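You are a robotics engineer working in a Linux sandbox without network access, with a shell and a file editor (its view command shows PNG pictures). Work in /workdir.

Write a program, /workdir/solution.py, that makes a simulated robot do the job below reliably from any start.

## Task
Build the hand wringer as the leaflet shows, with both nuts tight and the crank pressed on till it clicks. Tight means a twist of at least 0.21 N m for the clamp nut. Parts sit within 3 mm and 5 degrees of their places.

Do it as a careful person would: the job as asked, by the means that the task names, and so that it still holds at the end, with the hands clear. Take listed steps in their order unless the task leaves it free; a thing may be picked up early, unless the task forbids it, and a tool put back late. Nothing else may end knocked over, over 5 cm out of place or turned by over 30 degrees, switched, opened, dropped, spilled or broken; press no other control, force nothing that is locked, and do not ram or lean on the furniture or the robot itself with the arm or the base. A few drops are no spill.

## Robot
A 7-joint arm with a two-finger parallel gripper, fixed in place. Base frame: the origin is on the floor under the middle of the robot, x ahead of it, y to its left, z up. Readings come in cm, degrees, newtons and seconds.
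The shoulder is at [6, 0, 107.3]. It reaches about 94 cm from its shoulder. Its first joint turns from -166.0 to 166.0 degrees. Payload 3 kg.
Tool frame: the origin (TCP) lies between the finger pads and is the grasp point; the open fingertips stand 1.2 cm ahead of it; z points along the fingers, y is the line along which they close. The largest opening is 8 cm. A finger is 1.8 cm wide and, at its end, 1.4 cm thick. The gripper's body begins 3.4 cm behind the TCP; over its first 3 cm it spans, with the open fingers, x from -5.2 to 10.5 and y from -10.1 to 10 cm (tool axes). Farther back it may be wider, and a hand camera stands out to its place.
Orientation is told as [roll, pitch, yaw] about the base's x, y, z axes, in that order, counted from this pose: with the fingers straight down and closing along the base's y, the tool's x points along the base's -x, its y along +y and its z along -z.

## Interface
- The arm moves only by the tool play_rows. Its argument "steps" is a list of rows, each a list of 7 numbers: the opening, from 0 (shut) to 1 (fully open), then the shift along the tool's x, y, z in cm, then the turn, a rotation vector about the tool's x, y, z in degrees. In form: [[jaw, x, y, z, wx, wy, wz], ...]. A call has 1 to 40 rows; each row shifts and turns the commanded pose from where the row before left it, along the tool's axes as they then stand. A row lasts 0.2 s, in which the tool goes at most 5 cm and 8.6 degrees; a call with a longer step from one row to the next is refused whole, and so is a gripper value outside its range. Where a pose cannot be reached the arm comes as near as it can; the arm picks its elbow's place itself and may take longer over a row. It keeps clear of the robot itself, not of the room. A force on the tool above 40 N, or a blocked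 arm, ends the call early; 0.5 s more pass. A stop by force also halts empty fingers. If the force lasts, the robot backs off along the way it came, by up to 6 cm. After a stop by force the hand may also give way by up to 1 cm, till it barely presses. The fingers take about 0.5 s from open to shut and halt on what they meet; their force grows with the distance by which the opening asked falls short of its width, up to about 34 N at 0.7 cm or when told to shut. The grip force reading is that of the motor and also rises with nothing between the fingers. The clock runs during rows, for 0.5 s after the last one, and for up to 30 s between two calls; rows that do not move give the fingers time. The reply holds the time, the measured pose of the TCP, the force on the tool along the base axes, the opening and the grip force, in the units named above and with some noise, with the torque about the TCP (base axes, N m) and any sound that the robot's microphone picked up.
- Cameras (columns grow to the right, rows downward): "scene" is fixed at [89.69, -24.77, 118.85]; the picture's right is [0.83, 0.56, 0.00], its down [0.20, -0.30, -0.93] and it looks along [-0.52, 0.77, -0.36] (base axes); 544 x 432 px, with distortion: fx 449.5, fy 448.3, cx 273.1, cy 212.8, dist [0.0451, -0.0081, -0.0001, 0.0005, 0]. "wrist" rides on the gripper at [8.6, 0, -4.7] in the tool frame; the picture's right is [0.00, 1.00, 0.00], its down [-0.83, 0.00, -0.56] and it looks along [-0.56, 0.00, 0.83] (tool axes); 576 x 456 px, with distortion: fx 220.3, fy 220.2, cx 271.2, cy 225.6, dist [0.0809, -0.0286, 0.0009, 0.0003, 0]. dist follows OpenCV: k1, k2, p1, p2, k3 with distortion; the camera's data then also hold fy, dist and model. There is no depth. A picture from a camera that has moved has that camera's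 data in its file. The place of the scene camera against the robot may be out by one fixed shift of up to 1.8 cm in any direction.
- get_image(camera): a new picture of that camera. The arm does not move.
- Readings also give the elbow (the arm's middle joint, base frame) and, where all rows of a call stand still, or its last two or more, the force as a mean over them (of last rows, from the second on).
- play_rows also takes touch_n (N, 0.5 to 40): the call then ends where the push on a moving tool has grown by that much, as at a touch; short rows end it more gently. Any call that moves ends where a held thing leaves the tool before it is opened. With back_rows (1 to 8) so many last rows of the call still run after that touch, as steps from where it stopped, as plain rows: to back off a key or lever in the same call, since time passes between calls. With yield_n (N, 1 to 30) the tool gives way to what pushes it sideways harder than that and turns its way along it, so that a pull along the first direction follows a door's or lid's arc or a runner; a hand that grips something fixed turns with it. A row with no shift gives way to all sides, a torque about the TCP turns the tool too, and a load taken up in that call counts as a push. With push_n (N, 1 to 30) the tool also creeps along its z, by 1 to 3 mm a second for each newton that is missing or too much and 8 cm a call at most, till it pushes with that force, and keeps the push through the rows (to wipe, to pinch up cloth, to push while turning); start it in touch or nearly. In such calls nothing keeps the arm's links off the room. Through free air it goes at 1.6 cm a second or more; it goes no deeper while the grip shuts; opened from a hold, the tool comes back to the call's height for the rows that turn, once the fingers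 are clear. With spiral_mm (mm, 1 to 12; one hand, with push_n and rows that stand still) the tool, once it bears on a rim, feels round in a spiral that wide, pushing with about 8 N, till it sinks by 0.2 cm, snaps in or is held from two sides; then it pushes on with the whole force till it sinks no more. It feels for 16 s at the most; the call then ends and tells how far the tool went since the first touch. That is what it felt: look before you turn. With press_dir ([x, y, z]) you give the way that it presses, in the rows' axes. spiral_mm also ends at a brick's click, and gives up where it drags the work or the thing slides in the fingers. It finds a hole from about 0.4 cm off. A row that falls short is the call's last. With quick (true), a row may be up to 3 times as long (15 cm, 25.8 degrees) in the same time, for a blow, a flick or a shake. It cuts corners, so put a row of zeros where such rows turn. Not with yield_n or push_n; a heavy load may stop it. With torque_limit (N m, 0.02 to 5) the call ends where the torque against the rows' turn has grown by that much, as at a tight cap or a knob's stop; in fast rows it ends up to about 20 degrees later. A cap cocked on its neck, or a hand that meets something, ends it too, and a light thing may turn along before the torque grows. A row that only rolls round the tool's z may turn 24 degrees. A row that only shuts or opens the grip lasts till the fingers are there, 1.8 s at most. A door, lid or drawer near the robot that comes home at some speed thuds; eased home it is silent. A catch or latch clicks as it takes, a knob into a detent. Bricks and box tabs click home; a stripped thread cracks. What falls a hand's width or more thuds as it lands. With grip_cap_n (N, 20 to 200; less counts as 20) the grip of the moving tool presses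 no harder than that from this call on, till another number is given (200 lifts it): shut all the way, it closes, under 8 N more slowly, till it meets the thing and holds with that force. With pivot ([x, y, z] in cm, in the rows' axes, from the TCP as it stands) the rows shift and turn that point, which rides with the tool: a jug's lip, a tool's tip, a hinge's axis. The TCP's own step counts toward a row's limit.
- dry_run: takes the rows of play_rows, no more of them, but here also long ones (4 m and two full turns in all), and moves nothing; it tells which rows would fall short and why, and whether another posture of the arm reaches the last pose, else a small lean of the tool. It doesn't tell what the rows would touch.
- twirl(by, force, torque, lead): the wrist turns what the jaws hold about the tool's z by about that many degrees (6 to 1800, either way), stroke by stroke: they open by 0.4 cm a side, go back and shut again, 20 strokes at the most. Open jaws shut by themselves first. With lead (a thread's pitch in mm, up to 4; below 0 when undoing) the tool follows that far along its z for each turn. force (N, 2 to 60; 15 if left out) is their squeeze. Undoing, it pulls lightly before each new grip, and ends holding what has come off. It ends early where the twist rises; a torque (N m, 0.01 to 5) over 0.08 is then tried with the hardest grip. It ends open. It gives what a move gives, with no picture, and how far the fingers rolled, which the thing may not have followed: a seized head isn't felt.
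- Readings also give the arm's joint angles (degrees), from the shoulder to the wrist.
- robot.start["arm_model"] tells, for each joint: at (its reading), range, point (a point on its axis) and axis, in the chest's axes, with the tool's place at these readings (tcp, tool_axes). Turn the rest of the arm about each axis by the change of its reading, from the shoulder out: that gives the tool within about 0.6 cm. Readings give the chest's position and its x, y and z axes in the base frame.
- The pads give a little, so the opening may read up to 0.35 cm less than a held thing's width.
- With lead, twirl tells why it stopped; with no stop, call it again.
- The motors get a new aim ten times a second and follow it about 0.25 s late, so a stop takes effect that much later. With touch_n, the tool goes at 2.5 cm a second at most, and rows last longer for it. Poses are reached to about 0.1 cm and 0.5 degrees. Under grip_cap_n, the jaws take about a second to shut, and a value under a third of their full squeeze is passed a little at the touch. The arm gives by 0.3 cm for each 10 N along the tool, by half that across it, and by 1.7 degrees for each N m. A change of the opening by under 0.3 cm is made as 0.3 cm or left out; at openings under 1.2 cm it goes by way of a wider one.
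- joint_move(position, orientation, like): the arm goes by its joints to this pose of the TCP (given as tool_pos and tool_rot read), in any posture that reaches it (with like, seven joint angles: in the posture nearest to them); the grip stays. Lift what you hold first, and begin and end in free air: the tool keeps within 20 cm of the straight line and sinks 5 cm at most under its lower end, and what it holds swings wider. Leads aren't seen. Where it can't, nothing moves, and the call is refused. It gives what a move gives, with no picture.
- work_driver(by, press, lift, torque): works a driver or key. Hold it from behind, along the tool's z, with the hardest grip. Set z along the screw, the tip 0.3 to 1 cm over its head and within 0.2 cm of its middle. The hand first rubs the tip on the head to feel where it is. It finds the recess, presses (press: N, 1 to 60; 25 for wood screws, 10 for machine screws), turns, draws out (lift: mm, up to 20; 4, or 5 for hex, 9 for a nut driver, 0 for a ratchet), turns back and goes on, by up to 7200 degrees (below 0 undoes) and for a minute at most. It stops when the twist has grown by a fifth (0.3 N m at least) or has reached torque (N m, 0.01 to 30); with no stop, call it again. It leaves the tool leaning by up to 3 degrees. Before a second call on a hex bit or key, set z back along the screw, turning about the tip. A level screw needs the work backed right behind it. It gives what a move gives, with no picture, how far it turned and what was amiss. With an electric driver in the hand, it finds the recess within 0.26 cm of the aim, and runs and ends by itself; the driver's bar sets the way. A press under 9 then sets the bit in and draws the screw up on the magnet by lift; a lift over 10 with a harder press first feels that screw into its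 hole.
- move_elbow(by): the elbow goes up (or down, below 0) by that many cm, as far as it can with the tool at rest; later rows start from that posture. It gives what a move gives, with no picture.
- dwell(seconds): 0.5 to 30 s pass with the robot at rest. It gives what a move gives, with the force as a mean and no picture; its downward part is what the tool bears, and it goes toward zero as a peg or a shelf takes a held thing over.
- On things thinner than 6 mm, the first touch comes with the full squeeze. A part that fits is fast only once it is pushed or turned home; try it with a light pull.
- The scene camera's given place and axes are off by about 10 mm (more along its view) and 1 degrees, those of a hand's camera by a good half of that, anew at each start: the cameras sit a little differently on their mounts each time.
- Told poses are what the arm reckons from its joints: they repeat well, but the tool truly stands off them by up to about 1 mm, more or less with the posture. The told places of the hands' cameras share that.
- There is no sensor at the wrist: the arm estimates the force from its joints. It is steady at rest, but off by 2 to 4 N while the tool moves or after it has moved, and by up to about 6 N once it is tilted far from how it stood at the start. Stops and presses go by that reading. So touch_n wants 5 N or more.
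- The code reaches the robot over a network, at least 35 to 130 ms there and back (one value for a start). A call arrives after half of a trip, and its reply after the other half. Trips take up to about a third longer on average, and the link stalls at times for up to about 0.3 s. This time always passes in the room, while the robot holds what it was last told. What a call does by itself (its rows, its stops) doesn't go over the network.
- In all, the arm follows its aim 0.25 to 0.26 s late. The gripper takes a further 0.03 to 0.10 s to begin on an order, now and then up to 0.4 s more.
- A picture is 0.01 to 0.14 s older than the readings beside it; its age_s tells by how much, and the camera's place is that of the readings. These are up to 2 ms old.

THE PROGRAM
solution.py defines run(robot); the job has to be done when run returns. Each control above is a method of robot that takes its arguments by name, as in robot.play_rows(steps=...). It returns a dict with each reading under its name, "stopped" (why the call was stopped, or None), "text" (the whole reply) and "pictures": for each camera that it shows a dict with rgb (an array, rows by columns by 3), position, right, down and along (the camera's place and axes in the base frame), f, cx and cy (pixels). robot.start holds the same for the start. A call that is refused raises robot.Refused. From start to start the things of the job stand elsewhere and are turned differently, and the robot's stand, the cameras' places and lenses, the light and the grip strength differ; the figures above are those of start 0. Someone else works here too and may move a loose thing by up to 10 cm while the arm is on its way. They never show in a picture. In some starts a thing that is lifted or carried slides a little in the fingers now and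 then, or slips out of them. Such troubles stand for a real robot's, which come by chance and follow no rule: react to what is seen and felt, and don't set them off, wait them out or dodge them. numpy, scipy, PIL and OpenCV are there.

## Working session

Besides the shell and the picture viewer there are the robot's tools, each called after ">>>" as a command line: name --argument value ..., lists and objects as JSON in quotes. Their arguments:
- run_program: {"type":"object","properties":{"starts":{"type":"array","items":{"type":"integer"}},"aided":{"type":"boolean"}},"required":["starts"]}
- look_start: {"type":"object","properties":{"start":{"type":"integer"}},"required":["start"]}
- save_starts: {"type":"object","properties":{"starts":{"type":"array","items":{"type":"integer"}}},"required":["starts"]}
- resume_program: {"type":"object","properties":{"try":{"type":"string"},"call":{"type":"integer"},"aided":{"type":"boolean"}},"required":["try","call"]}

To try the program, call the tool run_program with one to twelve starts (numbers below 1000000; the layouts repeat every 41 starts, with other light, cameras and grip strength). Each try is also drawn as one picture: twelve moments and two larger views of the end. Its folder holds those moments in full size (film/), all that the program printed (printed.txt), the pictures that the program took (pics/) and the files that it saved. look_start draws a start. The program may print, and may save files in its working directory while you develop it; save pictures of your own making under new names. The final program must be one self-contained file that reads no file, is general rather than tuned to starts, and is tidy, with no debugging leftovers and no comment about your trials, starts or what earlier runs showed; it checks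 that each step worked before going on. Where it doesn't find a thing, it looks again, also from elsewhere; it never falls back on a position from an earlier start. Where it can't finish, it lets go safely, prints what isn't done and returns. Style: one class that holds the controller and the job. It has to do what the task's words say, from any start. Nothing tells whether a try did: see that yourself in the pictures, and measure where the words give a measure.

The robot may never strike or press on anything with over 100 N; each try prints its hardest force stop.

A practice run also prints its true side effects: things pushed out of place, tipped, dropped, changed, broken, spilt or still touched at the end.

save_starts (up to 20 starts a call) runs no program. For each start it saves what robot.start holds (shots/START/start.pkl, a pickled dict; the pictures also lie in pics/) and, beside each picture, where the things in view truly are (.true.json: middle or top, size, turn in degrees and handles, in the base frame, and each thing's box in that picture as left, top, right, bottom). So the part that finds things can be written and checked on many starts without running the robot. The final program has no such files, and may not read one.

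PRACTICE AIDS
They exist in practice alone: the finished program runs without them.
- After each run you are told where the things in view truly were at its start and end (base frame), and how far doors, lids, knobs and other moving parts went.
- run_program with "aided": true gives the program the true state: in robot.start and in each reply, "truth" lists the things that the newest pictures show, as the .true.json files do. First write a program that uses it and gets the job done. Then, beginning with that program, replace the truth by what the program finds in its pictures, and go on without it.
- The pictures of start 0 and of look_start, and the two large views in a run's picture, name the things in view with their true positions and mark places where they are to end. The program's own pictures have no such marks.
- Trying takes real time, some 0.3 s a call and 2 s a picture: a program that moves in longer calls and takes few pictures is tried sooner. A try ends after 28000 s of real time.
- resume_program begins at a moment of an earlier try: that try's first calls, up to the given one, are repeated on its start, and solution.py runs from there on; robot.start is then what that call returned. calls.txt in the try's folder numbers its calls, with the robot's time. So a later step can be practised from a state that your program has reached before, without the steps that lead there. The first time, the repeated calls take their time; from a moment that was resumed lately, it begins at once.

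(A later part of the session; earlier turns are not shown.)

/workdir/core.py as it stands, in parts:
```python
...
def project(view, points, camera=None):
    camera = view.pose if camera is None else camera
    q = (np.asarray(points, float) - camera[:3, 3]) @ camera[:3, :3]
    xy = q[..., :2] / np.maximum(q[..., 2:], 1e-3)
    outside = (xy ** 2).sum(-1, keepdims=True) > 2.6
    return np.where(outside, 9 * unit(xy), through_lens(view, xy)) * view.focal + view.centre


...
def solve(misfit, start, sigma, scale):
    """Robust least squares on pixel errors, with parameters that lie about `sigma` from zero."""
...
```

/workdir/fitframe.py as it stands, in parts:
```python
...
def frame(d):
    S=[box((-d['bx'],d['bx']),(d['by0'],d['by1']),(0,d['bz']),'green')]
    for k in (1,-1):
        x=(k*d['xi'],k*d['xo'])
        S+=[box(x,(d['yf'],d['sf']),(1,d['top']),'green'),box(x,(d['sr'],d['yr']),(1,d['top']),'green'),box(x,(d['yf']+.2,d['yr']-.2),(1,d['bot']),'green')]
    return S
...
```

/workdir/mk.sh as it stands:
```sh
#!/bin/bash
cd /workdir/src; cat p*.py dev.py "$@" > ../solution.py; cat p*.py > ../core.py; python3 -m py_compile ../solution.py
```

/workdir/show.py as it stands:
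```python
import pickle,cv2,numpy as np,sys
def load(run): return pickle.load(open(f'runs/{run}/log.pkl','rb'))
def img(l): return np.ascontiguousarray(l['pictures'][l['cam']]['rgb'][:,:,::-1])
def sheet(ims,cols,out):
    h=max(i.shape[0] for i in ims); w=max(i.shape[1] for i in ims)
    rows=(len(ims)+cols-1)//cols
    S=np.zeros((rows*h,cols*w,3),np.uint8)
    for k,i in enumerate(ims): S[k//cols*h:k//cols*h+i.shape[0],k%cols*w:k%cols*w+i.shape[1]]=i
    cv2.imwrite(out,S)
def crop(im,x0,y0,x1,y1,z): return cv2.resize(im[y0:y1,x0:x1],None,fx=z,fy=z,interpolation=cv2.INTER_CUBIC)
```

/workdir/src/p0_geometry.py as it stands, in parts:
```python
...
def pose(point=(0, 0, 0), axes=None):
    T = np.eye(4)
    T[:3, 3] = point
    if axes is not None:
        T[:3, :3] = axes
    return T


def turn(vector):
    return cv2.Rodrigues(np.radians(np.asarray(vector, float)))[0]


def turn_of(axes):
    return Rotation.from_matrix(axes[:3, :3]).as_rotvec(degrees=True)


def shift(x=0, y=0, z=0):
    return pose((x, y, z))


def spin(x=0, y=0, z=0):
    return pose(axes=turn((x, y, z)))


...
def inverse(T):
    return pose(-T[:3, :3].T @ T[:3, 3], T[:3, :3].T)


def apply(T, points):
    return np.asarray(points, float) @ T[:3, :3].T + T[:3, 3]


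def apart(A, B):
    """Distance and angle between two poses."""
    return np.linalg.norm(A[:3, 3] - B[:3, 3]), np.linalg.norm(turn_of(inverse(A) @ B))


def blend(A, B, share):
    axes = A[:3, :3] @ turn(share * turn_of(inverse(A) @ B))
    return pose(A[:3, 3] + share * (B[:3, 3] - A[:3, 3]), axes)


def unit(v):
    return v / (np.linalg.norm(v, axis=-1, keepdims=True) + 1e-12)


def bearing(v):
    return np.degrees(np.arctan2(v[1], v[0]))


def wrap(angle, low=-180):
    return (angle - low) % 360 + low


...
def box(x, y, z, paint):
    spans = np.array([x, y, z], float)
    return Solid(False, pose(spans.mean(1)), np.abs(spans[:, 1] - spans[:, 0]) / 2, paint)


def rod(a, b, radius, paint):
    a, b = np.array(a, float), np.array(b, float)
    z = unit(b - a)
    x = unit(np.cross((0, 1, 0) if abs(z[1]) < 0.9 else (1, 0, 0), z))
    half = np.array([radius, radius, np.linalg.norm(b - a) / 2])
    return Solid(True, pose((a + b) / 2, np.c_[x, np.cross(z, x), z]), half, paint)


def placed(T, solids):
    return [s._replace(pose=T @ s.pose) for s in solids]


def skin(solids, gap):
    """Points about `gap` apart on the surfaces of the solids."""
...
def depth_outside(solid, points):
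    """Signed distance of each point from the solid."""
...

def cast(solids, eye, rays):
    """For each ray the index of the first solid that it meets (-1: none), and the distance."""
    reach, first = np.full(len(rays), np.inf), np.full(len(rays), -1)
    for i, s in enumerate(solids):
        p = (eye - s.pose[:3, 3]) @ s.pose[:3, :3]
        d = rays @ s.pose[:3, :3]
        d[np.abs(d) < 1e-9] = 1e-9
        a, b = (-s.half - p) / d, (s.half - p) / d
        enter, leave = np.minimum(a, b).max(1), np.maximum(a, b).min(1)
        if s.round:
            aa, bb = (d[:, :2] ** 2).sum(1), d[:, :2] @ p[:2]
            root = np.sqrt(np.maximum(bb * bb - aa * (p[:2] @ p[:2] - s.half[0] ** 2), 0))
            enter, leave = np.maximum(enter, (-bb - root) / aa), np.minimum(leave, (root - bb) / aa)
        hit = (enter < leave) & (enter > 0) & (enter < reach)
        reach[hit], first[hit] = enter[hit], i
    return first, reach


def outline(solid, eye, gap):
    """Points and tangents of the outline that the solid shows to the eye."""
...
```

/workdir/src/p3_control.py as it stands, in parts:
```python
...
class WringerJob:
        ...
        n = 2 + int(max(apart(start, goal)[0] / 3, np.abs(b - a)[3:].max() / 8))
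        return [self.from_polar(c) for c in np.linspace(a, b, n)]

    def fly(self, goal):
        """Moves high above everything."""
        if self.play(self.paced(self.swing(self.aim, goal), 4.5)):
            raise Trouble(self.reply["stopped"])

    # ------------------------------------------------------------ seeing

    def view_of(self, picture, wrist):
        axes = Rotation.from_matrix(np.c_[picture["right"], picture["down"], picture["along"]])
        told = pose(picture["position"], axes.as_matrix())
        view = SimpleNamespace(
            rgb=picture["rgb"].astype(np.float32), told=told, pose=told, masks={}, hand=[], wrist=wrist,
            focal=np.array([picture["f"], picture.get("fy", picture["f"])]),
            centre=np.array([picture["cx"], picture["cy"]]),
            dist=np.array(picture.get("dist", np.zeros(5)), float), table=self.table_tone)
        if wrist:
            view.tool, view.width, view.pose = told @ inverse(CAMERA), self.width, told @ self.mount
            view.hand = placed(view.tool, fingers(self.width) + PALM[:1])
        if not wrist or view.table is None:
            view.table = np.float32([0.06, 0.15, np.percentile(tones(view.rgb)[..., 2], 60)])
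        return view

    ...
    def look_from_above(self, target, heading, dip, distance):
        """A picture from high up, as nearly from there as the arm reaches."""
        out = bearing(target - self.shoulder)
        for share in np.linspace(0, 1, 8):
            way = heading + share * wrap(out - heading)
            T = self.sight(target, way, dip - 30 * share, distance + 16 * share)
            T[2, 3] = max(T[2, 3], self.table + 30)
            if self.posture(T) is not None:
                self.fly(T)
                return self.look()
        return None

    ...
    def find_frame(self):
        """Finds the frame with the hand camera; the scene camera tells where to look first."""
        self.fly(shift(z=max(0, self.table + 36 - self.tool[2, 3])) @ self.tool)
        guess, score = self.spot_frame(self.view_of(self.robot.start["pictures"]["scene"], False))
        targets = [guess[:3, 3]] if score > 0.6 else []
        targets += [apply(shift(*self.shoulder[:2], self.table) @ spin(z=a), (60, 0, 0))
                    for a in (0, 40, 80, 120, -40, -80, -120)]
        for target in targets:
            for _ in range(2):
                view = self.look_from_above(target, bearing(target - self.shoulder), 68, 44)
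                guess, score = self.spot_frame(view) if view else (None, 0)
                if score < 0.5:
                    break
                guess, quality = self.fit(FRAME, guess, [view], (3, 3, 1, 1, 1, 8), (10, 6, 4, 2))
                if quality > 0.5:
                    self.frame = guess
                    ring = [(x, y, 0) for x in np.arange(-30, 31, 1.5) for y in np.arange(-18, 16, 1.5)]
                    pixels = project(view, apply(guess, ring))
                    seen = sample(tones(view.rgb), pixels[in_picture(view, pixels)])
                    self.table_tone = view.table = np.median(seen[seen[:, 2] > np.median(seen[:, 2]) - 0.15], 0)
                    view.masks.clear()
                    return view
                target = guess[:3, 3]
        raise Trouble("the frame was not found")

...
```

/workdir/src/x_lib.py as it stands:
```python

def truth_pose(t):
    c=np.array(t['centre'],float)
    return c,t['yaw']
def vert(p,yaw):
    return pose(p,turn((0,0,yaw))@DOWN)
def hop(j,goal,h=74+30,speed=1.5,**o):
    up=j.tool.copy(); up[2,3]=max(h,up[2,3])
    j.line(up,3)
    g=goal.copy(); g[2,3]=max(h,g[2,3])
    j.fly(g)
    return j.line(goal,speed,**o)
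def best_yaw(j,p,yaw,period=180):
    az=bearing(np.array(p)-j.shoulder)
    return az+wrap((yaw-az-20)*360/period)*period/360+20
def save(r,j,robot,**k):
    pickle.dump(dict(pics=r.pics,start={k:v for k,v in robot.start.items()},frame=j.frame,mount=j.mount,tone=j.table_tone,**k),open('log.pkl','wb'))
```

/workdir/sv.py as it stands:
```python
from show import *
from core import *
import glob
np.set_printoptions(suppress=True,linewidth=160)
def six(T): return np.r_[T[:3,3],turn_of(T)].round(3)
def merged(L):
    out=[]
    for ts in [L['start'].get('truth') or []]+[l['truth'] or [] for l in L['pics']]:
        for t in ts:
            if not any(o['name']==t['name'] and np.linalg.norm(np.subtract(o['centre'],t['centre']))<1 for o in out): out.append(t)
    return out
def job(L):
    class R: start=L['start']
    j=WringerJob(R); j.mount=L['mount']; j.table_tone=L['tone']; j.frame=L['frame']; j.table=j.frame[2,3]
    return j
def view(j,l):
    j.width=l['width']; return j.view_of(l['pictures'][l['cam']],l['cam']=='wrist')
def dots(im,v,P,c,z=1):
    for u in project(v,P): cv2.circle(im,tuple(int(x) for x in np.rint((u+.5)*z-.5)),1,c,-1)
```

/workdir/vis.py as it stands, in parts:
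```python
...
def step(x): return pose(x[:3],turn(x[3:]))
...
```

View /workdir/pics/a.png

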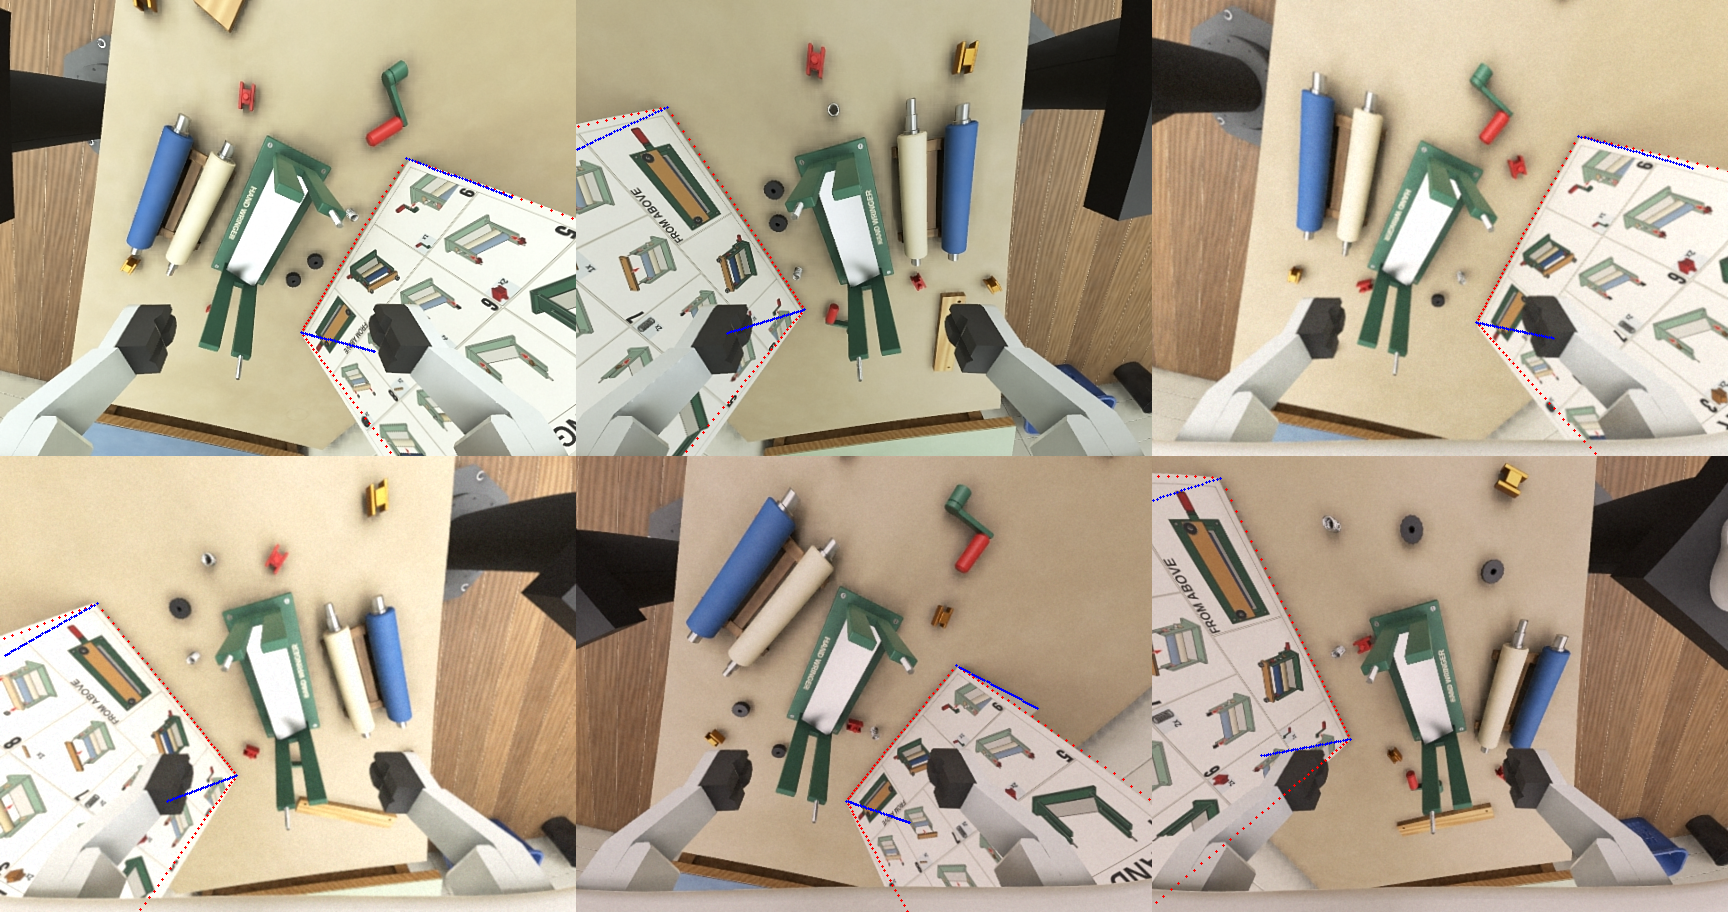

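```bash
cd /workdir && cp -r src src_old1 && python3 - <<'EOF'
s=open('src/p0_geometry.py').read()
s=s.replace('''def cast(solids, eye, rays):''','''def lowest(solid):
    """The height of the solid's lowest point."""
    up = np.abs(solid.pose[2, :3]) * solid.half
    return solid.pose[2, 3] - (np.hypot(up[0], up[1]) + up[2] if solid.round else up.sum())


def cast(solids, eye, rays):''')
s=s.replace('''def unit(v):''','''def straight(A, B):
    """Poses close together on the straight way from A to B."""
    distance, angle = apart(A, B)
    return [blend(A, B, share) for share in np.linspace(0, 1, 2 + int(max(distance / 1.5, angle / 6)))]


def lean(T):
    """How far the pose's z stands from the vertical, either way up."""
    return np.degrees(np.arccos(min(1, abs(T[2, 2]))))


def unit(v):''')
open('src/p0_geometry.py','w').write(s)
EOF
cat > src/p1_models.py <<'EOF'

# ---------------------------------------------------------------- the kit and the robot
# The frame's axes: x along the rollers toward the crank, y toward the studs, z up from the table.

TABLE = 74.0
CHEEK, POST_TOP, SLOT_FOOT = 11.0, 17.2, 5.35
STUD_Y, STUD_TOP = 2.1, 19.8
DRIVE_Z, STUB_END = 8.37, 14.0
SIDES = (1, -1)


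def block(height, paint):
    z = (-height / 2, height / 2)
    flanges = [box((0.6 * k, 0.95 * k), (-1.5, 1.5), z, paint) for k in SIDES]
    return flanges + [box((-0.7, 0.7), (-0.75, 0.75), z, paint)]


def roller(paint):
    steps = ((9.8, 1.9, paint), (10.3, 1.0, "steel"), (12.2, 0.75, "steel"))
    return [rod((-x, 0, 0), (x, 0, 0), r, p) for x, r, p in steps]


def cheek(side):
    return placed(shift(x=side * CHEEK), [
        box((-0.49, 0.49), (-3.39, -0.87), (1, POST_TOP), "green"),
        box((-0.49, 0.49), (0.87, 3.39), (1, POST_TOP), "green"),
        box((-0.49, 0.49), (-3.2, 3.2), (1, SLOT_FOOT), "green"),
        rod((0, STUD_Y, POST_TOP), (0, STUD_Y, STUD_TOP), 0.3, "steel")])


SHAPES = {
    "frame": [box((-13, 13), (-5.5, 5.5), (0, 1), "green"), *cheek(1), *cheek(-1),
              *placed(shift(z=3) @ spin(x=28), [box((-10.5, 10.5), (-3.7, 3.7), (-0.1, 0.1), "steel")])],
    "leaflet": [*placed(spin(x=54), [box((-21, 21), (0, 32.8), (-0.2, 0), "paper")]),
                box((-20, 20), (12, 19), (0, 15), "stand")],
    "rest": [box((-8.3, 8.3), (-5.8, 5.8), (0, 1.4), "rest")],
    "bronze block": block(2.2, "bronze"),
    "drive roller": roller("cream") + [rod((12, 0, 0), (STUB_END, 0, 0), 0.58, "steel")],
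    "top roller": roller("blue"),
    "pressure block": block(1.8, "red") + [rod((0, 0, 0), (0, 0, 1.9), 0.45, "red")],
    "spring": [rod((0, 0, -1.2), (0, 0, 1.2), 0.75, "wire")],
    "beam": [box((-12.5, 12.5), (-2.3, 2.3), (-0.6, 0.6), "wood")],
    "nut": [rod((0, 0, -0.8), (0, 0, 0.8), 1.48, "black")],
    "crank": [rod((0, 0, 0), (2.2, 0, 0), 1.02, "green"),
              box((1.68, 2.18), (0, 6.35), (-0.75, 0.75), "green"),
              rod((2.4, 5.6, 0), (6.45, 5.6, 0), 1.02, "red")],
}
SKINS = {name: skin(solids, 1.0 if name == "leaflet" else 0.5) for name, solids in SHAPES.items()}

# A pinch: a point of the part, the part's axis along which the jaws shut, the width there, and how far
# the TCP stays behind that point. A kind of part: how many there are, its pinches, the turns that leave
# it looking the same, where it belongs, and how far the hand may lean when it puts it there.
Pinch = namedtuple("Pinch", "point axis width back")
Kind = namedtuple("Kind", "count pinches twins seat lean")

SAME, HALF_TURN = [np.eye(4)], [np.eye(4), spin(z=180)]
ROUND = [flip @ spin(z=angle) for flip in (np.eye(4), spin(x=180)) for angle in range(0, 360, 15)]
MIDDLE = (0, 0, 0)
KINDS = {
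    "bronze block": Kind(2, [Pinch(MIDDLE, 0, 1.9, 0.85), Pinch(MIDDLE, 1, 3.0, 0.6), Pinch(MIDDLE, 2, 2.2, 0.6)],
                         HALF_TURN + [spin(x=180), spin(y=180)], (CHEEK, 0, 6.5), 52),
    "drive roller": Kind(1, [Pinch((x, 0, 0), 1, 3.8, 0) for x in (-1.9, 1.9)], SAME, (0, 0, DRIVE_Z), 22),
    "top roller": Kind(1, [Pinch((x, 0, 0), 1, 3.8, 0) for x in (-1.9, 1.9)], HALF_TURN, (0, 0, 12.12), 22),
    "pressure block": Kind(2, [Pinch(MIDDLE, 0, 1.9, 0.8), Pinch(MIDDLE, 1, 3.0, 0.6)],
                           HALF_TURN, (CHEEK, 0, 13.8), 52),
    "spring": Kind(2, [Pinch(MIDDLE, 0, 1.5, 0.8)], ROUND, (CHEEK, 0, 15.9), 52),
    "beam": Kind(1, [Pinch((x, 0, 0), 1, 4.6, 0.7) for x in (0, -3, 3, -6, 6)],
                 SAME + [spin(y=180)], (0, 1.02, 17.9), 22),
    "nut": Kind(2, [Pinch(MIDDLE, 0, 3.0, 0.7), Pinch(MIDDLE, 2, 1.6, 0.6)], ROUND, (CHEEK, STUD_Y, 19.3), 3),
    "crank": Kind(1, [Pinch((4.7, 5.6, 0), 1, 2.04, 0)], SAME, (12.25, 0, DRIVE_Z), 60),
}

DOWN = np.diag([-1.0, 1.0, -1.0])
CAMERA = pose((8.59, 0, -4.7), turn((0, -34.18, 0)) @ turn((0, 0, 90)))
PALM = [box((-3.1, 3.1), (-10.3, 10.3), (-10.5, -5.5), "hand"),
        box((-2.4, 2.4), (-10.1, 10.1), (-5.5, -3.4), "hand"),
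        box((-5.2, -2), (-2.6, 2.6), (-9.5, -3.4), "hand"),
        box((7.6, 11.0), (-1.5, 1.5), (-7.6, -4.0), "hand"),
        box((3, 9), (-0.7, 0.7), (-11, -5.5), "hand"),
        box((-3.4, 3.4), (-10.6, 0), (-15, -10), "hand"),
        box((-1.2, 1.2), (0, 9.8), (-12.8, -10), "hand"),
        rod((0, 0, -9.8), (0, 0, -26), 4.6, "hand")]
FOREARM = [rod((0, 2, 0), (0, 12.6, 0), 5.5, "arm"), rod((0, 0, -26), (0, 0, -17), 5.6, "arm"),
           rod((0, 8, -19), (0, 9.5, -3), 3.8, "arm")]
WRIST = [rod((0, -4.7, 0), (0, 5, 0), 5.0, "arm"), box((-8.8, 0), (-4.7, 4.6), (-4.8, 4.8), "arm")]
MARGINS = {"pad": 0.1, "finger": 0.1, "hand": 0.25, "arm": 0.9}


def fingers(width):
    solids = []
    for k in SIDES:
        solids += placed(shift(y=k * width / 2), [
            box((-0.88, 0.88), (0, 0.85 * k), (-0.45, 1.15), "pad"),
            box((-0.88, 0.88), (0.85 * k, 1.45 * k), (-0.45, 1.15), "finger"),
            box((-1.0, 1.0), (0.75 * k, 2.0 * k), (-1.4, -0.45), "finger"),
            box((-1.1, 1.1), (1.0 * k, 2.7 * k), (-3.4, -1.4), "finger")])
    return solids


def shape_of(thing):
    return placed(thing.pose, SHAPES[thing.name])

EOF
cat > src/p3_arm.py <<'EOF'

class WringerJob:
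    """The controller and the job. A step that does not work out raises RuntimeError."""

    def __init__(self, robot):
        self.robot = robot
        self.arm = robot.start["arm_model"]
        self.chest = np.array(robot.start["chest position"], float)
        self.shoulder = self.chest + self.arm["point"][0]
        self.jaw = 8.0
        self.mount = np.eye(4)
        self.table, self.table_tone = TABLE, None
        self.frame, self.things = None, []
        self.held, self.in_hand = None, None
        self.cloud = np.zeros((0, 3))
        self.sync(robot.start)

    # ------------------------------------------------------------ the arm's geometry

    def forward(self, joints):
        """The tool's pose, and a point and the axis of each joint, at these joint angles."""
        T, points, axes = pose(self.chest), [], []
        for q, at, point, axis in zip(joints, self.arm["at"], self.arm["point"], unit(np.array(self.arm["axis"]))):
            points.append(apply(T, point)), axes.append(T[:3, :3] @ axis)
            R = turn(axis * (q - at))
            T = T @ pose(point - R @ point, R)
        return T @ pose(self.arm["tcp"], np.array(self.arm["tool_axes"]).T), np.array(points), np.array(axes)

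    def follow(self, joints, T, margin=4, elbow_fixed=False):
        """The joint angles that the arm takes from `joints` to reach T, or None near its limits."""
        q = np.array(joints, float)
        for _ in range(25):
            tool, points, axes = self.forward(q)
            error = np.r_[T[:3, 3] - tool[:3, 3], 0.4 * turn_of(T @ inverse(tool))]
            if np.linalg.norm(error) < 0.05:
                low, high = np.array(self.arm["range"]).T
                return q if (q > low + margin).all() and (q < high - margin).all() and q[3] > 33 + margin else None
            slopes = np.vstack([np.radians(np.cross(axes, tool[:3, 3] - points)).T, 0.4 * axes.T])
            slopes[:, 2] *= not elbow_fixed
            change = np.linalg.solve(slopes.T @ slopes + 1e-4 * np.eye(7), slopes.T @ error)
            q += change * min(1, 25 / np.abs(change).max())
        return None

    def posture(self, T, elbow=0):
        """Joint angles with the elbow on top, swung by about that angle, that reach T well, or None."""
        c = self.polar(T)
        if np.linalg.norm(apply(T, (0, 0, -20.7)) - self.shoulder) > 81:
            return None
        twist = wrap(c[5], -135) + 0.0
        return self.follow([c[0] - 0.7 * elbow, c[1] - 35, elbow, 170 - 1.1 * c[1], 0, 60, -twist], T, 8, True)

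    def polar(self, T):
        """A pose as bearing from the shoulder, radius, height, lean (two angles) and twist."""
        way = T[:3, 3] - self.shoulder
        R = turn((0, 0, -bearing(way))) @ T[:3, :3] @ DOWN
        tilt = unit(np.cross((0, 0, 1), R[:, 2])) * np.degrees(np.arccos(np.clip(R[2, 2], -1, 1)))
        twist = wrap(turn_of(turn(-tilt) @ R)[2], -135)
        return np.array([bearing(way), np.hypot(way[0], way[1]), T[2, 3], tilt[0], tilt[1], twist])

    def swing(self, start, goal):
        """Poses from start to goal round the shoulder, the wrist turning the way that it can."""
        a, b = self.polar(start), self.polar(goal)
        n = 2 + int(max(apart(start, goal)[0] / 2.5, np.abs(b - a)[3:].max() / 8))
        return [shift(*self.shoulder[:2]) @ spin(z=c[0])
                @ pose((c[1], 0, c[2]), turn((c[3], c[4], 0)) @ turn((0, 0, c[5])) @ DOWN)
                for c in np.linspace(a, b, n)]

    def raised(self, T, height, inward):
        rise = max(0, height - T[2, 3])
        return shift(*(rise * inward * unit(self.shoulder[:2] - T[:2, 3])), rise) @ T

    # ------------------------------------------------------------ keeping clear

    def map_room(self, without=None):
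        """Notes where everything stands, for the checks that follow."""
        things = [t for t in self.things if t is not without and t is not self.held]
        self.cloud = np.vstack([np.zeros((0, 3))] + [apply(t.pose, SKINS[t.name]) for t in things])

    def gap(self, solids):
        """The least room, beyond their margins, between the solids and the table or anything on it."""
        middles = np.array([s.pose[:3, 3] for s in solids])
        squares = (self.cloud ** 2).sum(1) - 2 * middles @ self.cloud.T + (middles ** 2).sum(1)[:, None]
        least = 3.0
        for s, square in zip(solids, squares):
            near = self.cloud[square < (np.linalg.norm(s.half) + least + 1) ** 2]
            room = depth_outside(s, near).min(initial=lowest(s) - self.table)
            least = min(least, room - MARGINS.get(s.paint, 0))
        return least

    def arm_gap(self, joints, jaw, loaded=False):
        tool, points, axes = self.forward(joints)
        solids = placed(tool, PALM + fingers(jaw))
        for axis, link in ((axes[4], FOREARM), (axes[6], WRIST)):
            solids += placed(pose(points[5], np.c_[np.cross(axes[5], axis), axes[5], axis]), link)
        if loaded and self.held:
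            solids += placed(tool @ self.in_hand, SHAPES[self.held.name])
        return self.gap(solids)

    def trace(self, joints, path, jaw, spare=0.0):
        """The joint angles at the path's end, or None if the arm can't follow it and keep clear.

        With `spare`, what is held counts too, and that much more room is kept away from the ends."""
        marks = np.r_[0, np.cumsum([max(d, a / 6) for d, a in map(apart, path, path[1:])])]
        for T, mark in zip(path[1:], marks[1:]):
            joints = self.follow(joints, T)
            wanted = min(spare, 0.15 * mark - 0.3, 0.15 * (marks[-1] - mark)) - 0.08
            if joints is None or self.arm_gap(joints, jaw, spare > 0) < wanted:
                return None
        return joints

    # ------------------------------------------------------------ moving

    def read(self, reply):
        axes = Rotation.from_euler("xyz", reply["tool_rot"], degrees=True).as_matrix() @ DOWN
        self.reply, self.tool, self.width = reply, pose(reply["tool_pos"], axes), reply["width"]
        self.joints = np.array(reply["joint angles"], float)

    def sync(self, reply):
        """Reads a reply after which the arm aims at where it stands."""
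        self.read(reply)
        self.aim = self.tool

    def play(self, poses, **options):
        """Runs one row per pose; tells why the arm stopped early, or None."""
        for i in range(0, len(poses), 40):
            rows = []
            for T in poses[i:i + 40]:
                step, self.aim = inverse(self.aim) @ T, T
                rows.append([float(v) for v in (self.jaw / 8, *step[:3, 3], *turn_of(step))])
            self.read(self.robot.play_rows(steps=rows, **options))
            distance, angle = apart(self.aim, self.tool)
            stopped = self.reply["stopped"] or (distance > 1.5 and "the arm fell short") or None
            strayed = stopped or distance > 0.4 or angle > 1.5 or set(options) - {"touch_n"}
            self.aim = self.tool if strayed else blend(self.aim, self.tool, 0.15)
            if stopped:
                return stopped
        return None

    @staticmethod
    def paced(path, speed):
        """Rows' poses along a path of close poses: at most `speed` cm a row, easing in and out."""
        marks = np.r_[0, np.cumsum([max(d / speed, a / min(8, 4 * speed), 1e-6)
                                    for d, a in map(apart, path, path[1:])])]
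        if marks[-1] < 1e-3:
            return []
        n = int(np.ceil(marks[-1])) + (2 if marks[-1] > 1.5 and speed > 0.5 else 0)
        weights = np.minimum(1, np.minimum(np.arange(n) + 0.5, n - 0.5 - np.arange(n)) / (2 if speed > 0.5 else 0.5))
        at = np.interp(np.cumsum(weights) / weights.sum() * marks[-1], marks, np.arange(len(path)))
        index = np.minimum(at.astype(int), len(path) - 2)
        return [blend(path[i], path[i + 1], a - i) for i, a in zip(index, at)]

    def line(self, goal, speed=1.5):
        """Goes straight through free air."""
        stopped = self.play(self.paced([self.aim, goal], speed))
        if stopped:
            raise RuntimeError(stopped)

    def feel(self, goal, speed=0.3, force=6):
        """Goes straight and slowly; tells whether it touched something on the way."""
        stopped = self.play(self.paced([self.aim, goal], speed), touch_n=force)
        if stopped and "as much as was asked" not in stopped:
            raise RuntimeError(stopped)
        return bool(stopped)

    def set_jaw(self, opening):
        self.jaw = float(np.clip(opening, 0, 8))
        self.play([self.aim] * 3)

    def travel(self, goal, like=None, then=None):
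        """Goes to the goal by the lowest clear way, in a posture that can go straight on to `then`."""
        like = self.posture(goal) if like is None else like
        jaw = self.width if self.held else max(self.jaw, self.width)
        self.map_room()

        def serves(joints):
            return joints is not None and (then is None or self.trace(
                joints, straight(goal, then), self.width if self.held else self.jaw) is not None)

        def go(legs):
            stopped = self.play([T for leg in legs for T in self.paced(leg, 2.0 if leg is legs[-1] else 3.2)])
            if stopped:
                raise RuntimeError(stopped)

        low = max(self.aim[2, 3], goal[2, 3])
        for height, inward in product(np.arange(low, max(low + 1, self.table + 42), 4), (0, 0.35)):
            a, b = self.raised(self.aim, height, inward), self.raised(goal, height, inward)
            legs = [straight(self.aim, a), self.swing(a, b), straight(b, goal)]
            end = self.trace(self.joints, sum(legs, []), jaw, 2.0)
            if end is not None and like is not None and abs(end[2] - like[2]) > 35 and not self.held:
                break
            if serves(end):
                return go(legs)
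        for height, inward in product((38, 44), (0, 0.35, 0.7)) if like is not None else ():
            a, b = self.raised(self.aim, self.table + height, inward), self.raised(goal, self.table + height, inward)
            start = self.trace(self.joints, straight(self.aim, a), jaw, 1.0)
            end = self.trace(like, straight(goal, b), jaw, 1.0)
            if start is None or end is None:
                continue
            if min(self.arm_gap(q, jaw, True) for q in np.linspace(start, end, 20)) > 2.9:
                go([straight(self.aim, a), []][:1])
                angles = Rotation.from_matrix(b[:3, :3] @ DOWN).as_euler("xyz", degrees=True)
                self.sync(self.robot.joint_move(position=b[:3, 3].tolist(), orientation=angles.tolist(),
                                                like=end.tolist()))
                if serves(self.trace(self.joints, straight(self.aim, goal), jaw, 1.0)):
                    return go([straight(self.aim, goal)])
        raise RuntimeError("no clear way")
EOF
python3 - <<'EOF'
s=open('/workdir/src/p3_control.py').read()
s=s[s.index("    # ------------------------------------------------------------ seeing"):]
s=s.replace("Trouble","RuntimeError").replace("FRAME",'SHAPES["frame"]').replace("self.fly(T)","self.travel(T)").replace("PALM[:1]","PALM[1:2]")
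s=s.replace("self.fly(shift(z=max(0, self.table + 36 - self.tool[2, 3])) @ self.tool)","self.line(self.raised(self.aim, self.table + 36, 0), 3)")
open('/workdir/src/p4_seeing.py','w').write("\n"+s)
import os; os.remove('/workdir/src/p3_control.py')
p='/workdir/src/p3_arm.py'; s=open(p).read()
s=s.replace("go([straight(self.aim, a), []][:1])","go([straight(self.aim, a)])").replace("""        twist = wrap(c[5], -135) + 0.0
        return self.follow([c[0] - 0.7 * elbow, c[1] - 35, elbow, 170 - 1.1 * c[1], 0, 60, -twist], T, 8, True)""","""        return self.follow([c[0] - 0.7 * elbow, c[1] - 35, elbow, 170 - 1.1 * c[1], 0, 60, -c[5]], T, 8, True)""")
open(p,'w').write(s)
EOF
cat > src/p5_grasps.py <<'EOF'

    # ------------------------------------------------------------ choosing grips

    def grips(self, part):
        """Ways to take the part where it lies: the tool's pose, the part's pose in the tool, width, cost."""
        kind, found = KINDS[part.name], []
        for twin, pinch, sign in product(kind.twins, kind.pinches, SIDES):
            stance = part.pose @ twin
            closing = sign * stance[:3, pinch.axis]
            if abs(closing[2]) > 0.2 or (sign < 0 and len(kind.twins) > 4):
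                continue
            across = unit(np.cross(closing, (0, 0, -1)))
            upright = np.c_[across, closing, np.cross(across, closing)]
            for tilt in (0, -8, 8, -16, 16, -24, 24, -32, 32, -40, 40, -48, 48):
                tool = pose(apply(stance, pinch.point), upright) @ spin(y=tilt) @ shift(z=-pinch.back)
                tips = min(map(lowest, placed(tool, fingers(pinch.width + 1.6))))
                tool = shift(z=max(0, self.table + 0.22 - tips)) @ tool
                found.append(SimpleNamespace(tool=tool, in_hand=inverse(tool) @ stance, width=pinch.width,
                                             cost=abs(tilt) / 8 + abs(pinch.point[0]) / 3))
        return found

    def reach(self, T, jaw, lead_in, elbows=(0, 30, -30, 55, -55)):
        """A posture in which the tool comes to T clear of everything, straight from `lead_in` cm off.

        Gives the joint angles there and a cost for tight room, or None."""
        if self.gap(placed(T, PALM + fingers(jaw))) < 0:
            return None
        for elbow in elbows:
            joints = self.posture(T, elbow)
            if joints is not None and self.arm_gap(joints, jaw) >= 0:
                start = self.trace(joints, straight(T, shift(*lead_in) @ T), jaw)
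                if start is not None and self.can_leave(start, shift(*lead_in) @ T, jaw):
                    return start, abs(elbow) / 20 + 2 * max(0, 1 - self.gap(placed(T, PALM)))
        return None

    def can_leave(self, joints, T, jaw):
        return any(self.trace(joints, straight(T, self.raised(T, self.table + 38, inward)), jaw, 1.0) is not None
                   for inward in (0, 0.35, 0.7))

    def release_pose(self, name, seat, in_hand, width):
        """The tool's pose at which it lets the part go: at the seat, or as deep in the slot as it gets."""
        tool = seat @ inverse(in_hand)
        if tool[2, 2] > -np.cos(np.radians(KINDS[name].lean)):
            return None
        engaged = {"bronze block": 17.0, "pressure block": 16.8, "spring": 16.6}.get(name)
        top = engaged + self.table - seat[2, 3] if engaged else 0
        best = None
        for rise in np.linspace(top, 0, 1 + int(top / 0.1)):
            if self.gap(placed(shift(z=rise) @ tool, PALM + fingers(width + 0.9))) < 0:
                break
            best = shift(z=rise) @ tool
        return best

    def lead_in(self, name, seat, release, in_hand):
        """The way back from the release pose to where the part hangs clear before its seat."""
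        if name == "crank":
            return 4.0 * seat[:3, 0]
        bottom = min(map(lowest, placed(release @ in_hand, SHAPES[name])))
        return np.array([0, 0, self.table + STUD_TOP + 0.7 - bottom])

    def plan_pick(self, part, put):
        """The best grip for which `put` finds a way to set the part down, or None."""
        best, reached = None, {}
        for grip in sorted(self.grips(part), key=lambda g: g.cost):
            if best and grip.cost >= best.total:
                break
            key = grip.tool.round(2).tobytes()
            if key not in reached:
                self.map_room()
                reached[key] = next(((grip.width + more, *way) for more in (2.0, 1.0)
                                     for way in [self.reach(grip.tool, grip.width + more, (0, 0, 6))] if way), None)
            if reached[key]:
                self.map_room(without=part)
                grip.jaw, grip.joints, cost = reached[key]
                grip.put = put(grip)
                if grip.put:
                    grip.total = grip.cost + cost + grip.put.cost + (grip.jaw < grip.width + 1.5)
                    best = grip if not best or grip.total < best.total else best
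        return best

    def plan_seating(self, name, seat, in_hand, width):
        """How to bring the part, held like this, to its seat; None if that can't be done."""
        turns = {"nut": [spin(z=a) for a in range(0, 360, 30)],
                 "crank": [spin(x=a) for a in (0, 180)]}.get(name, SAME)
        plans = []
        for way in turns:
            release = self.release_pose(name, seat @ way, in_hand, width)
            if release is not None:
                lead_in = self.lead_in(name, seat, release, in_hand)
                reached = self.reach(release, width + 0.9, lead_in, (0, 30, -30))
                if reached:
                    cost = lean(release) / 10 + abs(self.polar(release)[5] - 45) / 150
                    plans.append(SimpleNamespace(seat=seat @ way, release=release, lead_in=lead_in,
                                                 joints=reached[0], cost=cost + abs(reached[0][2]) / 30))
        return min(plans, key=lambda p: p.cost, default=None)

    def seat_of(self, name, side):
        x, y, z = KINDS[name].seat
        return self.frame @ shift(side * x, y, z)
EOF
cat > src/x_truth.py <<'EOF'

NAMES={'bronze block':'bronze block','pressure block':'pressure block','pressure spring':'spring','clamp nut':'nut','wringer beam':'beam','wringer crank':'crank','drive roller':'drive roller','top roller':'top roller','roller rest':'rest','wringer leaflet':'leaflet'}
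def truth_thing(t,frame):
    n=NAMES[t['name']]; c=np.array(t['centre'],float); T=pose(c)@spin(z=t['yaw'])
    if n=='pressure block': T=T@shift(z=-0.5)
    if n=='leaflet': T=T@shift(0,-9.65,-13.25)
    if n=='rest': T=T@shift(z=-0.7)
    if 'roller' in n:
        T=T@spin(z=90)
        if T[:3,0]@frame[:3,0]<0: T=T@spin(z=180)
        if n=='drive roller': T=T@shift(x=-0.9)
    if n=='crank': T=T@spin(z=-90)@shift(-3.22,-2.8,0)
    return SimpleNamespace(name=n,pose=T,loose=n in KINDS)
EOF
./mk.sh x_lib.py x_truth.py; cat > crankchk.py <<'EOF'
from sv import *
exec(open('src/x_truth.py').read())
ims=[]
for s in (0,1,3,4,6,11,14,16,19,24,35,39):
    L=load('009_start%d'%s); j=job(L)
    t=[t for t in merged(L) if 'crank' in t['name']][0]; th=truth_thing(t,j.frame)
    l=L['pics'][1]; v=view(j,l); u=project(v,t['centre']).astype(int)
    im=cv2.resize(img(l),None,fx=3,fy=3,interpolation=cv2.INTER_CUBIC)
    for so in shape_of(th): dots(im,v,outline(so,v.pose[:3,3],.4)[0],(255,0,255),3)
    im=cv2.copyMakeBorder(im,300,300,300,300,0); ims.append(im[u[1]*3+150:u[1]*3+450,u[0]*3+150:u[0]*3+450])
sheet(ims,6,'pics/a.png')
EOF
python3 crankchk.py
```

```text
(no output)
```

View /workdir/pics/a.png

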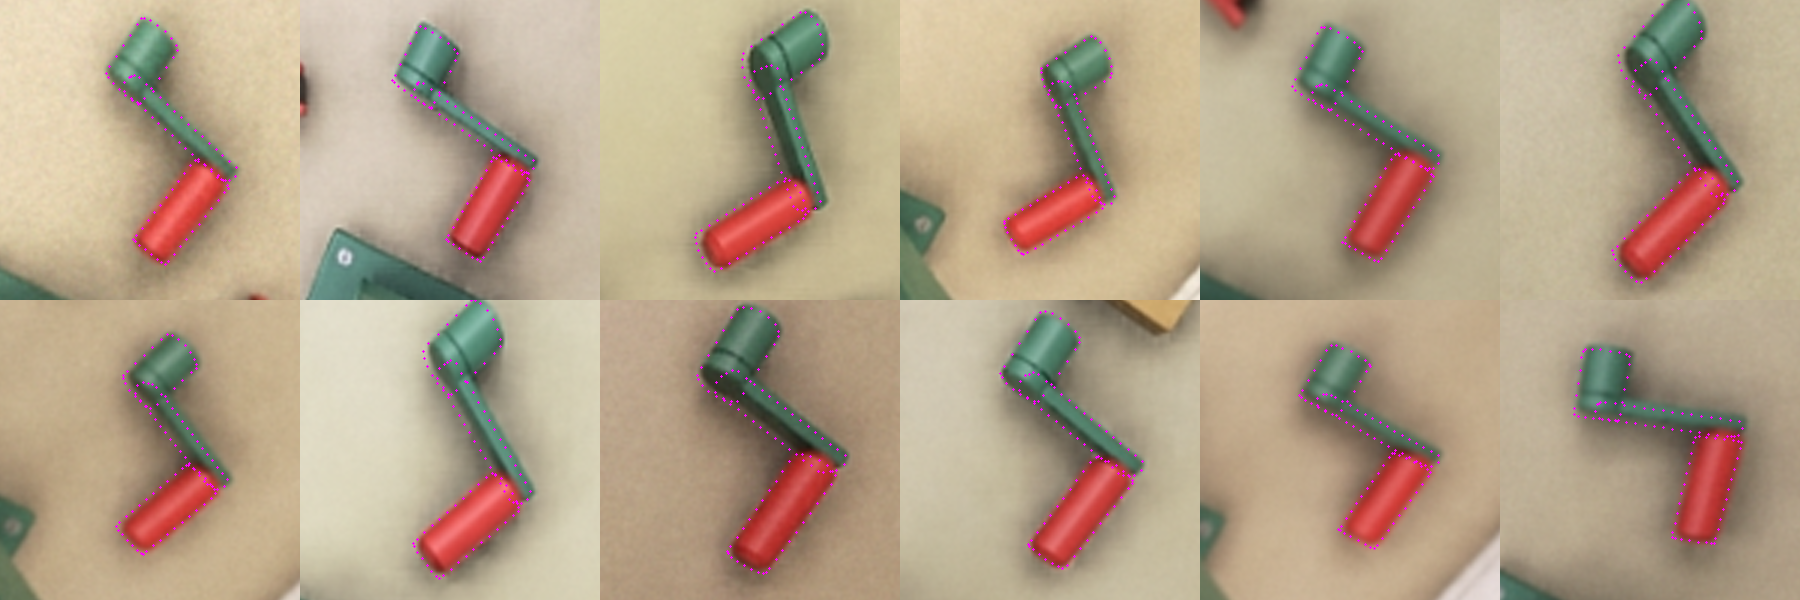

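```bash
cd /workdir && cat > plantest.py <<'EOF'
from sv import *
import time
exec(open('src/x_truth.py').read())
STEPS=[('bronze block',-1),('bronze block',1),('drive roller',1),('top roller',1),('pressure block',-1),('pressure block',1),('spring',-1),('spring',1),('beam',1),('nut',-1),('nut',1),('crank',1)]
for run in sys.argv[1:]:
    L=load(run); j=job(L); j.frame[2,3]=74; j.table=74
    j.things=[SimpleNamespace(name='frame',pose=j.frame,loose=False)]+[truth_thing(t,j.frame) for t in merged(L)]
    out=[]; t0=time.time()
    for name,side in STEPS:
        c=[t for t in j.things if t.name==name and t.loose]
        if not c: out.append(name[:4]+':missing'); continue
        part=c[0]; seat=j.seat_of(name,side); t=time.time()
        g=j.plan_pick(part,lambda g:j.plan_seating(name,seat,g.in_hand,g.width))
        xy=apply(inverse(j.frame),part.pose[:3,3])[:2].round()
        if g: out.append('%s:%.0f/%.0f'%(name[:4],lean(g.tool),g.joints[2])); part.pose=g.put.seat
        else:
            g=j.plan_pick(part,lambda g:SimpleNamespace(cost=0))
            out.append('%s:%s%s r%.0f'%(name[:4],'RELOC%.0f/%.0f'%(lean(g.tool),g.joints[2]) if g else 'FAIL',xy,j.polar(part.pose)[1])); part.pose=seat
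        part.loose=False
    print(run,'%.0fs'%(time.time()-t0),' '.join(out),flush=True)
EOF
(OMP_NUM_THREADS=1 python3 plantest.py 009_start{0,1,3,4,6,11} & OMP_NUM_THREADS=1 python3 plantest.py 009_start{14,16,19,24,35,39}; wait)
```

```text
009_start14 78s bron:40/2 bron:0/0 driv:FAIL[  2. -13.] r56 top :0/0 pres:0/-0 pres:0/0 spri:0/32 spri:0/0 beam:0/-0 nut:RELOC32/31[26. 20.] r86 nut:0/0 cran:FAIL[-22.   7.] r84
009_start0 129s bron:8/1 bron:0/0 driv:FAIL[ -4. -12.] r55 top :0/0 pres:FAIL[-16.  10.] r79 pres:8/-1 spri:0/-57 spri:0/59 beam:0/0 nut:RELOC40/-1[15. 11.] r77 nut:0/0 cran:FAIL[-24.  -1.] r73
009_start16 118s bron:0/0 bron:0/-0 driv:0/-0 top :0/0 pres:FAIL[-1.  9.] r66 pres:0/0 spri:0/0 spri:8/-2 beam:0/0 nut:0/0 nut:0/-0 cran:FAIL[-25.   0.] r69
009_start1 95s bron:0/-0 bron:8/0 driv:0/37 top :0/-0 pres:8/-0 pres:0/-0 spri:FAIL[14.  1.] r67 spri:0/-0 beam:8/-0 nut:0/0 nut:0/33 cran:FAIL[-22.  -4.] r69
009_start19 89s bron:24/1 bron:0/-0 driv:0/-0 top :0/-0 pres:0/-0 pres:FAIL[9. 8.] r59 spri:0/35 spri:0/-60 beam:0/-0 nut:0/-0 nut:0/-0 cran:8/-1
009_start3 99s bron:0/0 bron:0/0 driv:0/0 top :0/0 pres:0/0 pres:0/0 spri:16/-0 spri:16/-1 beam:0/0 nut:RELOC32/-0[ 3. 12.] r66 nut:RELOC32/-32[ 9. 10.] r64 cran:FAIL[-27.   7.] r71
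009_start24 85s bron:0/0 bron:0/0 driv:FAIL[-11. -10.] r59 top :0/0 pres:FAIL[-7. 10.] r75 pres:24/-2 spri:0/34 spri:0/0 beam:0/0 nut:0/0 nut:0/0 cran:RELOC0/-57[-26.   2.] r77
009_start4 69s bron:RELOC0/-0[-18.  -5.] r72 bron:0/0 driv:0/0 top :0/0 pres:0/0 pres:0/0 spri:0/58 spri:0/0 beam:0/-0 nut:RELOC24/-1[22. 11.] r80 nut:FAIL[-5. 13.] r84 cran:FAIL[-22.   8.] r85
009_start35 74s bron:0/-0 bron:0/-0 driv:RELOC0/-0[ -6. -12.] r48 top :0/-0 pres:RELOC8/-0[ 2. 12.] r69 pres:0/0 spri:16/-60 spri:0/-0 beam:0/-0 nut:0/-0 nut:0/60 cran:FAIL[-21.   7.] r72
009_start6 101s bron:FAIL[  6. -25.] r25 bron:0/0 driv:0/0 top :0/104 pres:0/0 pres:0/60 spri:0/-61 spri:16/-7 beam:0/0 nut:0/37 nut:0/0 cran:RELOC8/-34[-24.  -1.] r57
009_start39 55s bron:0/-0 bron:FAIL[24.  6.] r78 driv:FAIL[  4. -15.] r51 top :0/-0 pres:0/0 pres:RELOC0/0[16. -9.] r62 spri:0/0 spri:8/-0 beam:0/-0 nut:FAIL[ 3. 11.] r74 nut:FAIL[ 9. 10.] r76 cran:RELOC0/0[-23.  -4.] r56
009_start11 52s bron:0/-0 bron:0/-0 driv:0/0 top :0/0 pres:40/-6 pres:FAIL[16. -0.] r57 spri:0/-0 spri:24/-0 beam:0/-0 nut:0/34 nut:FAIL[7. 9.] r69 cran:FAIL[-29.   4.] r86
```

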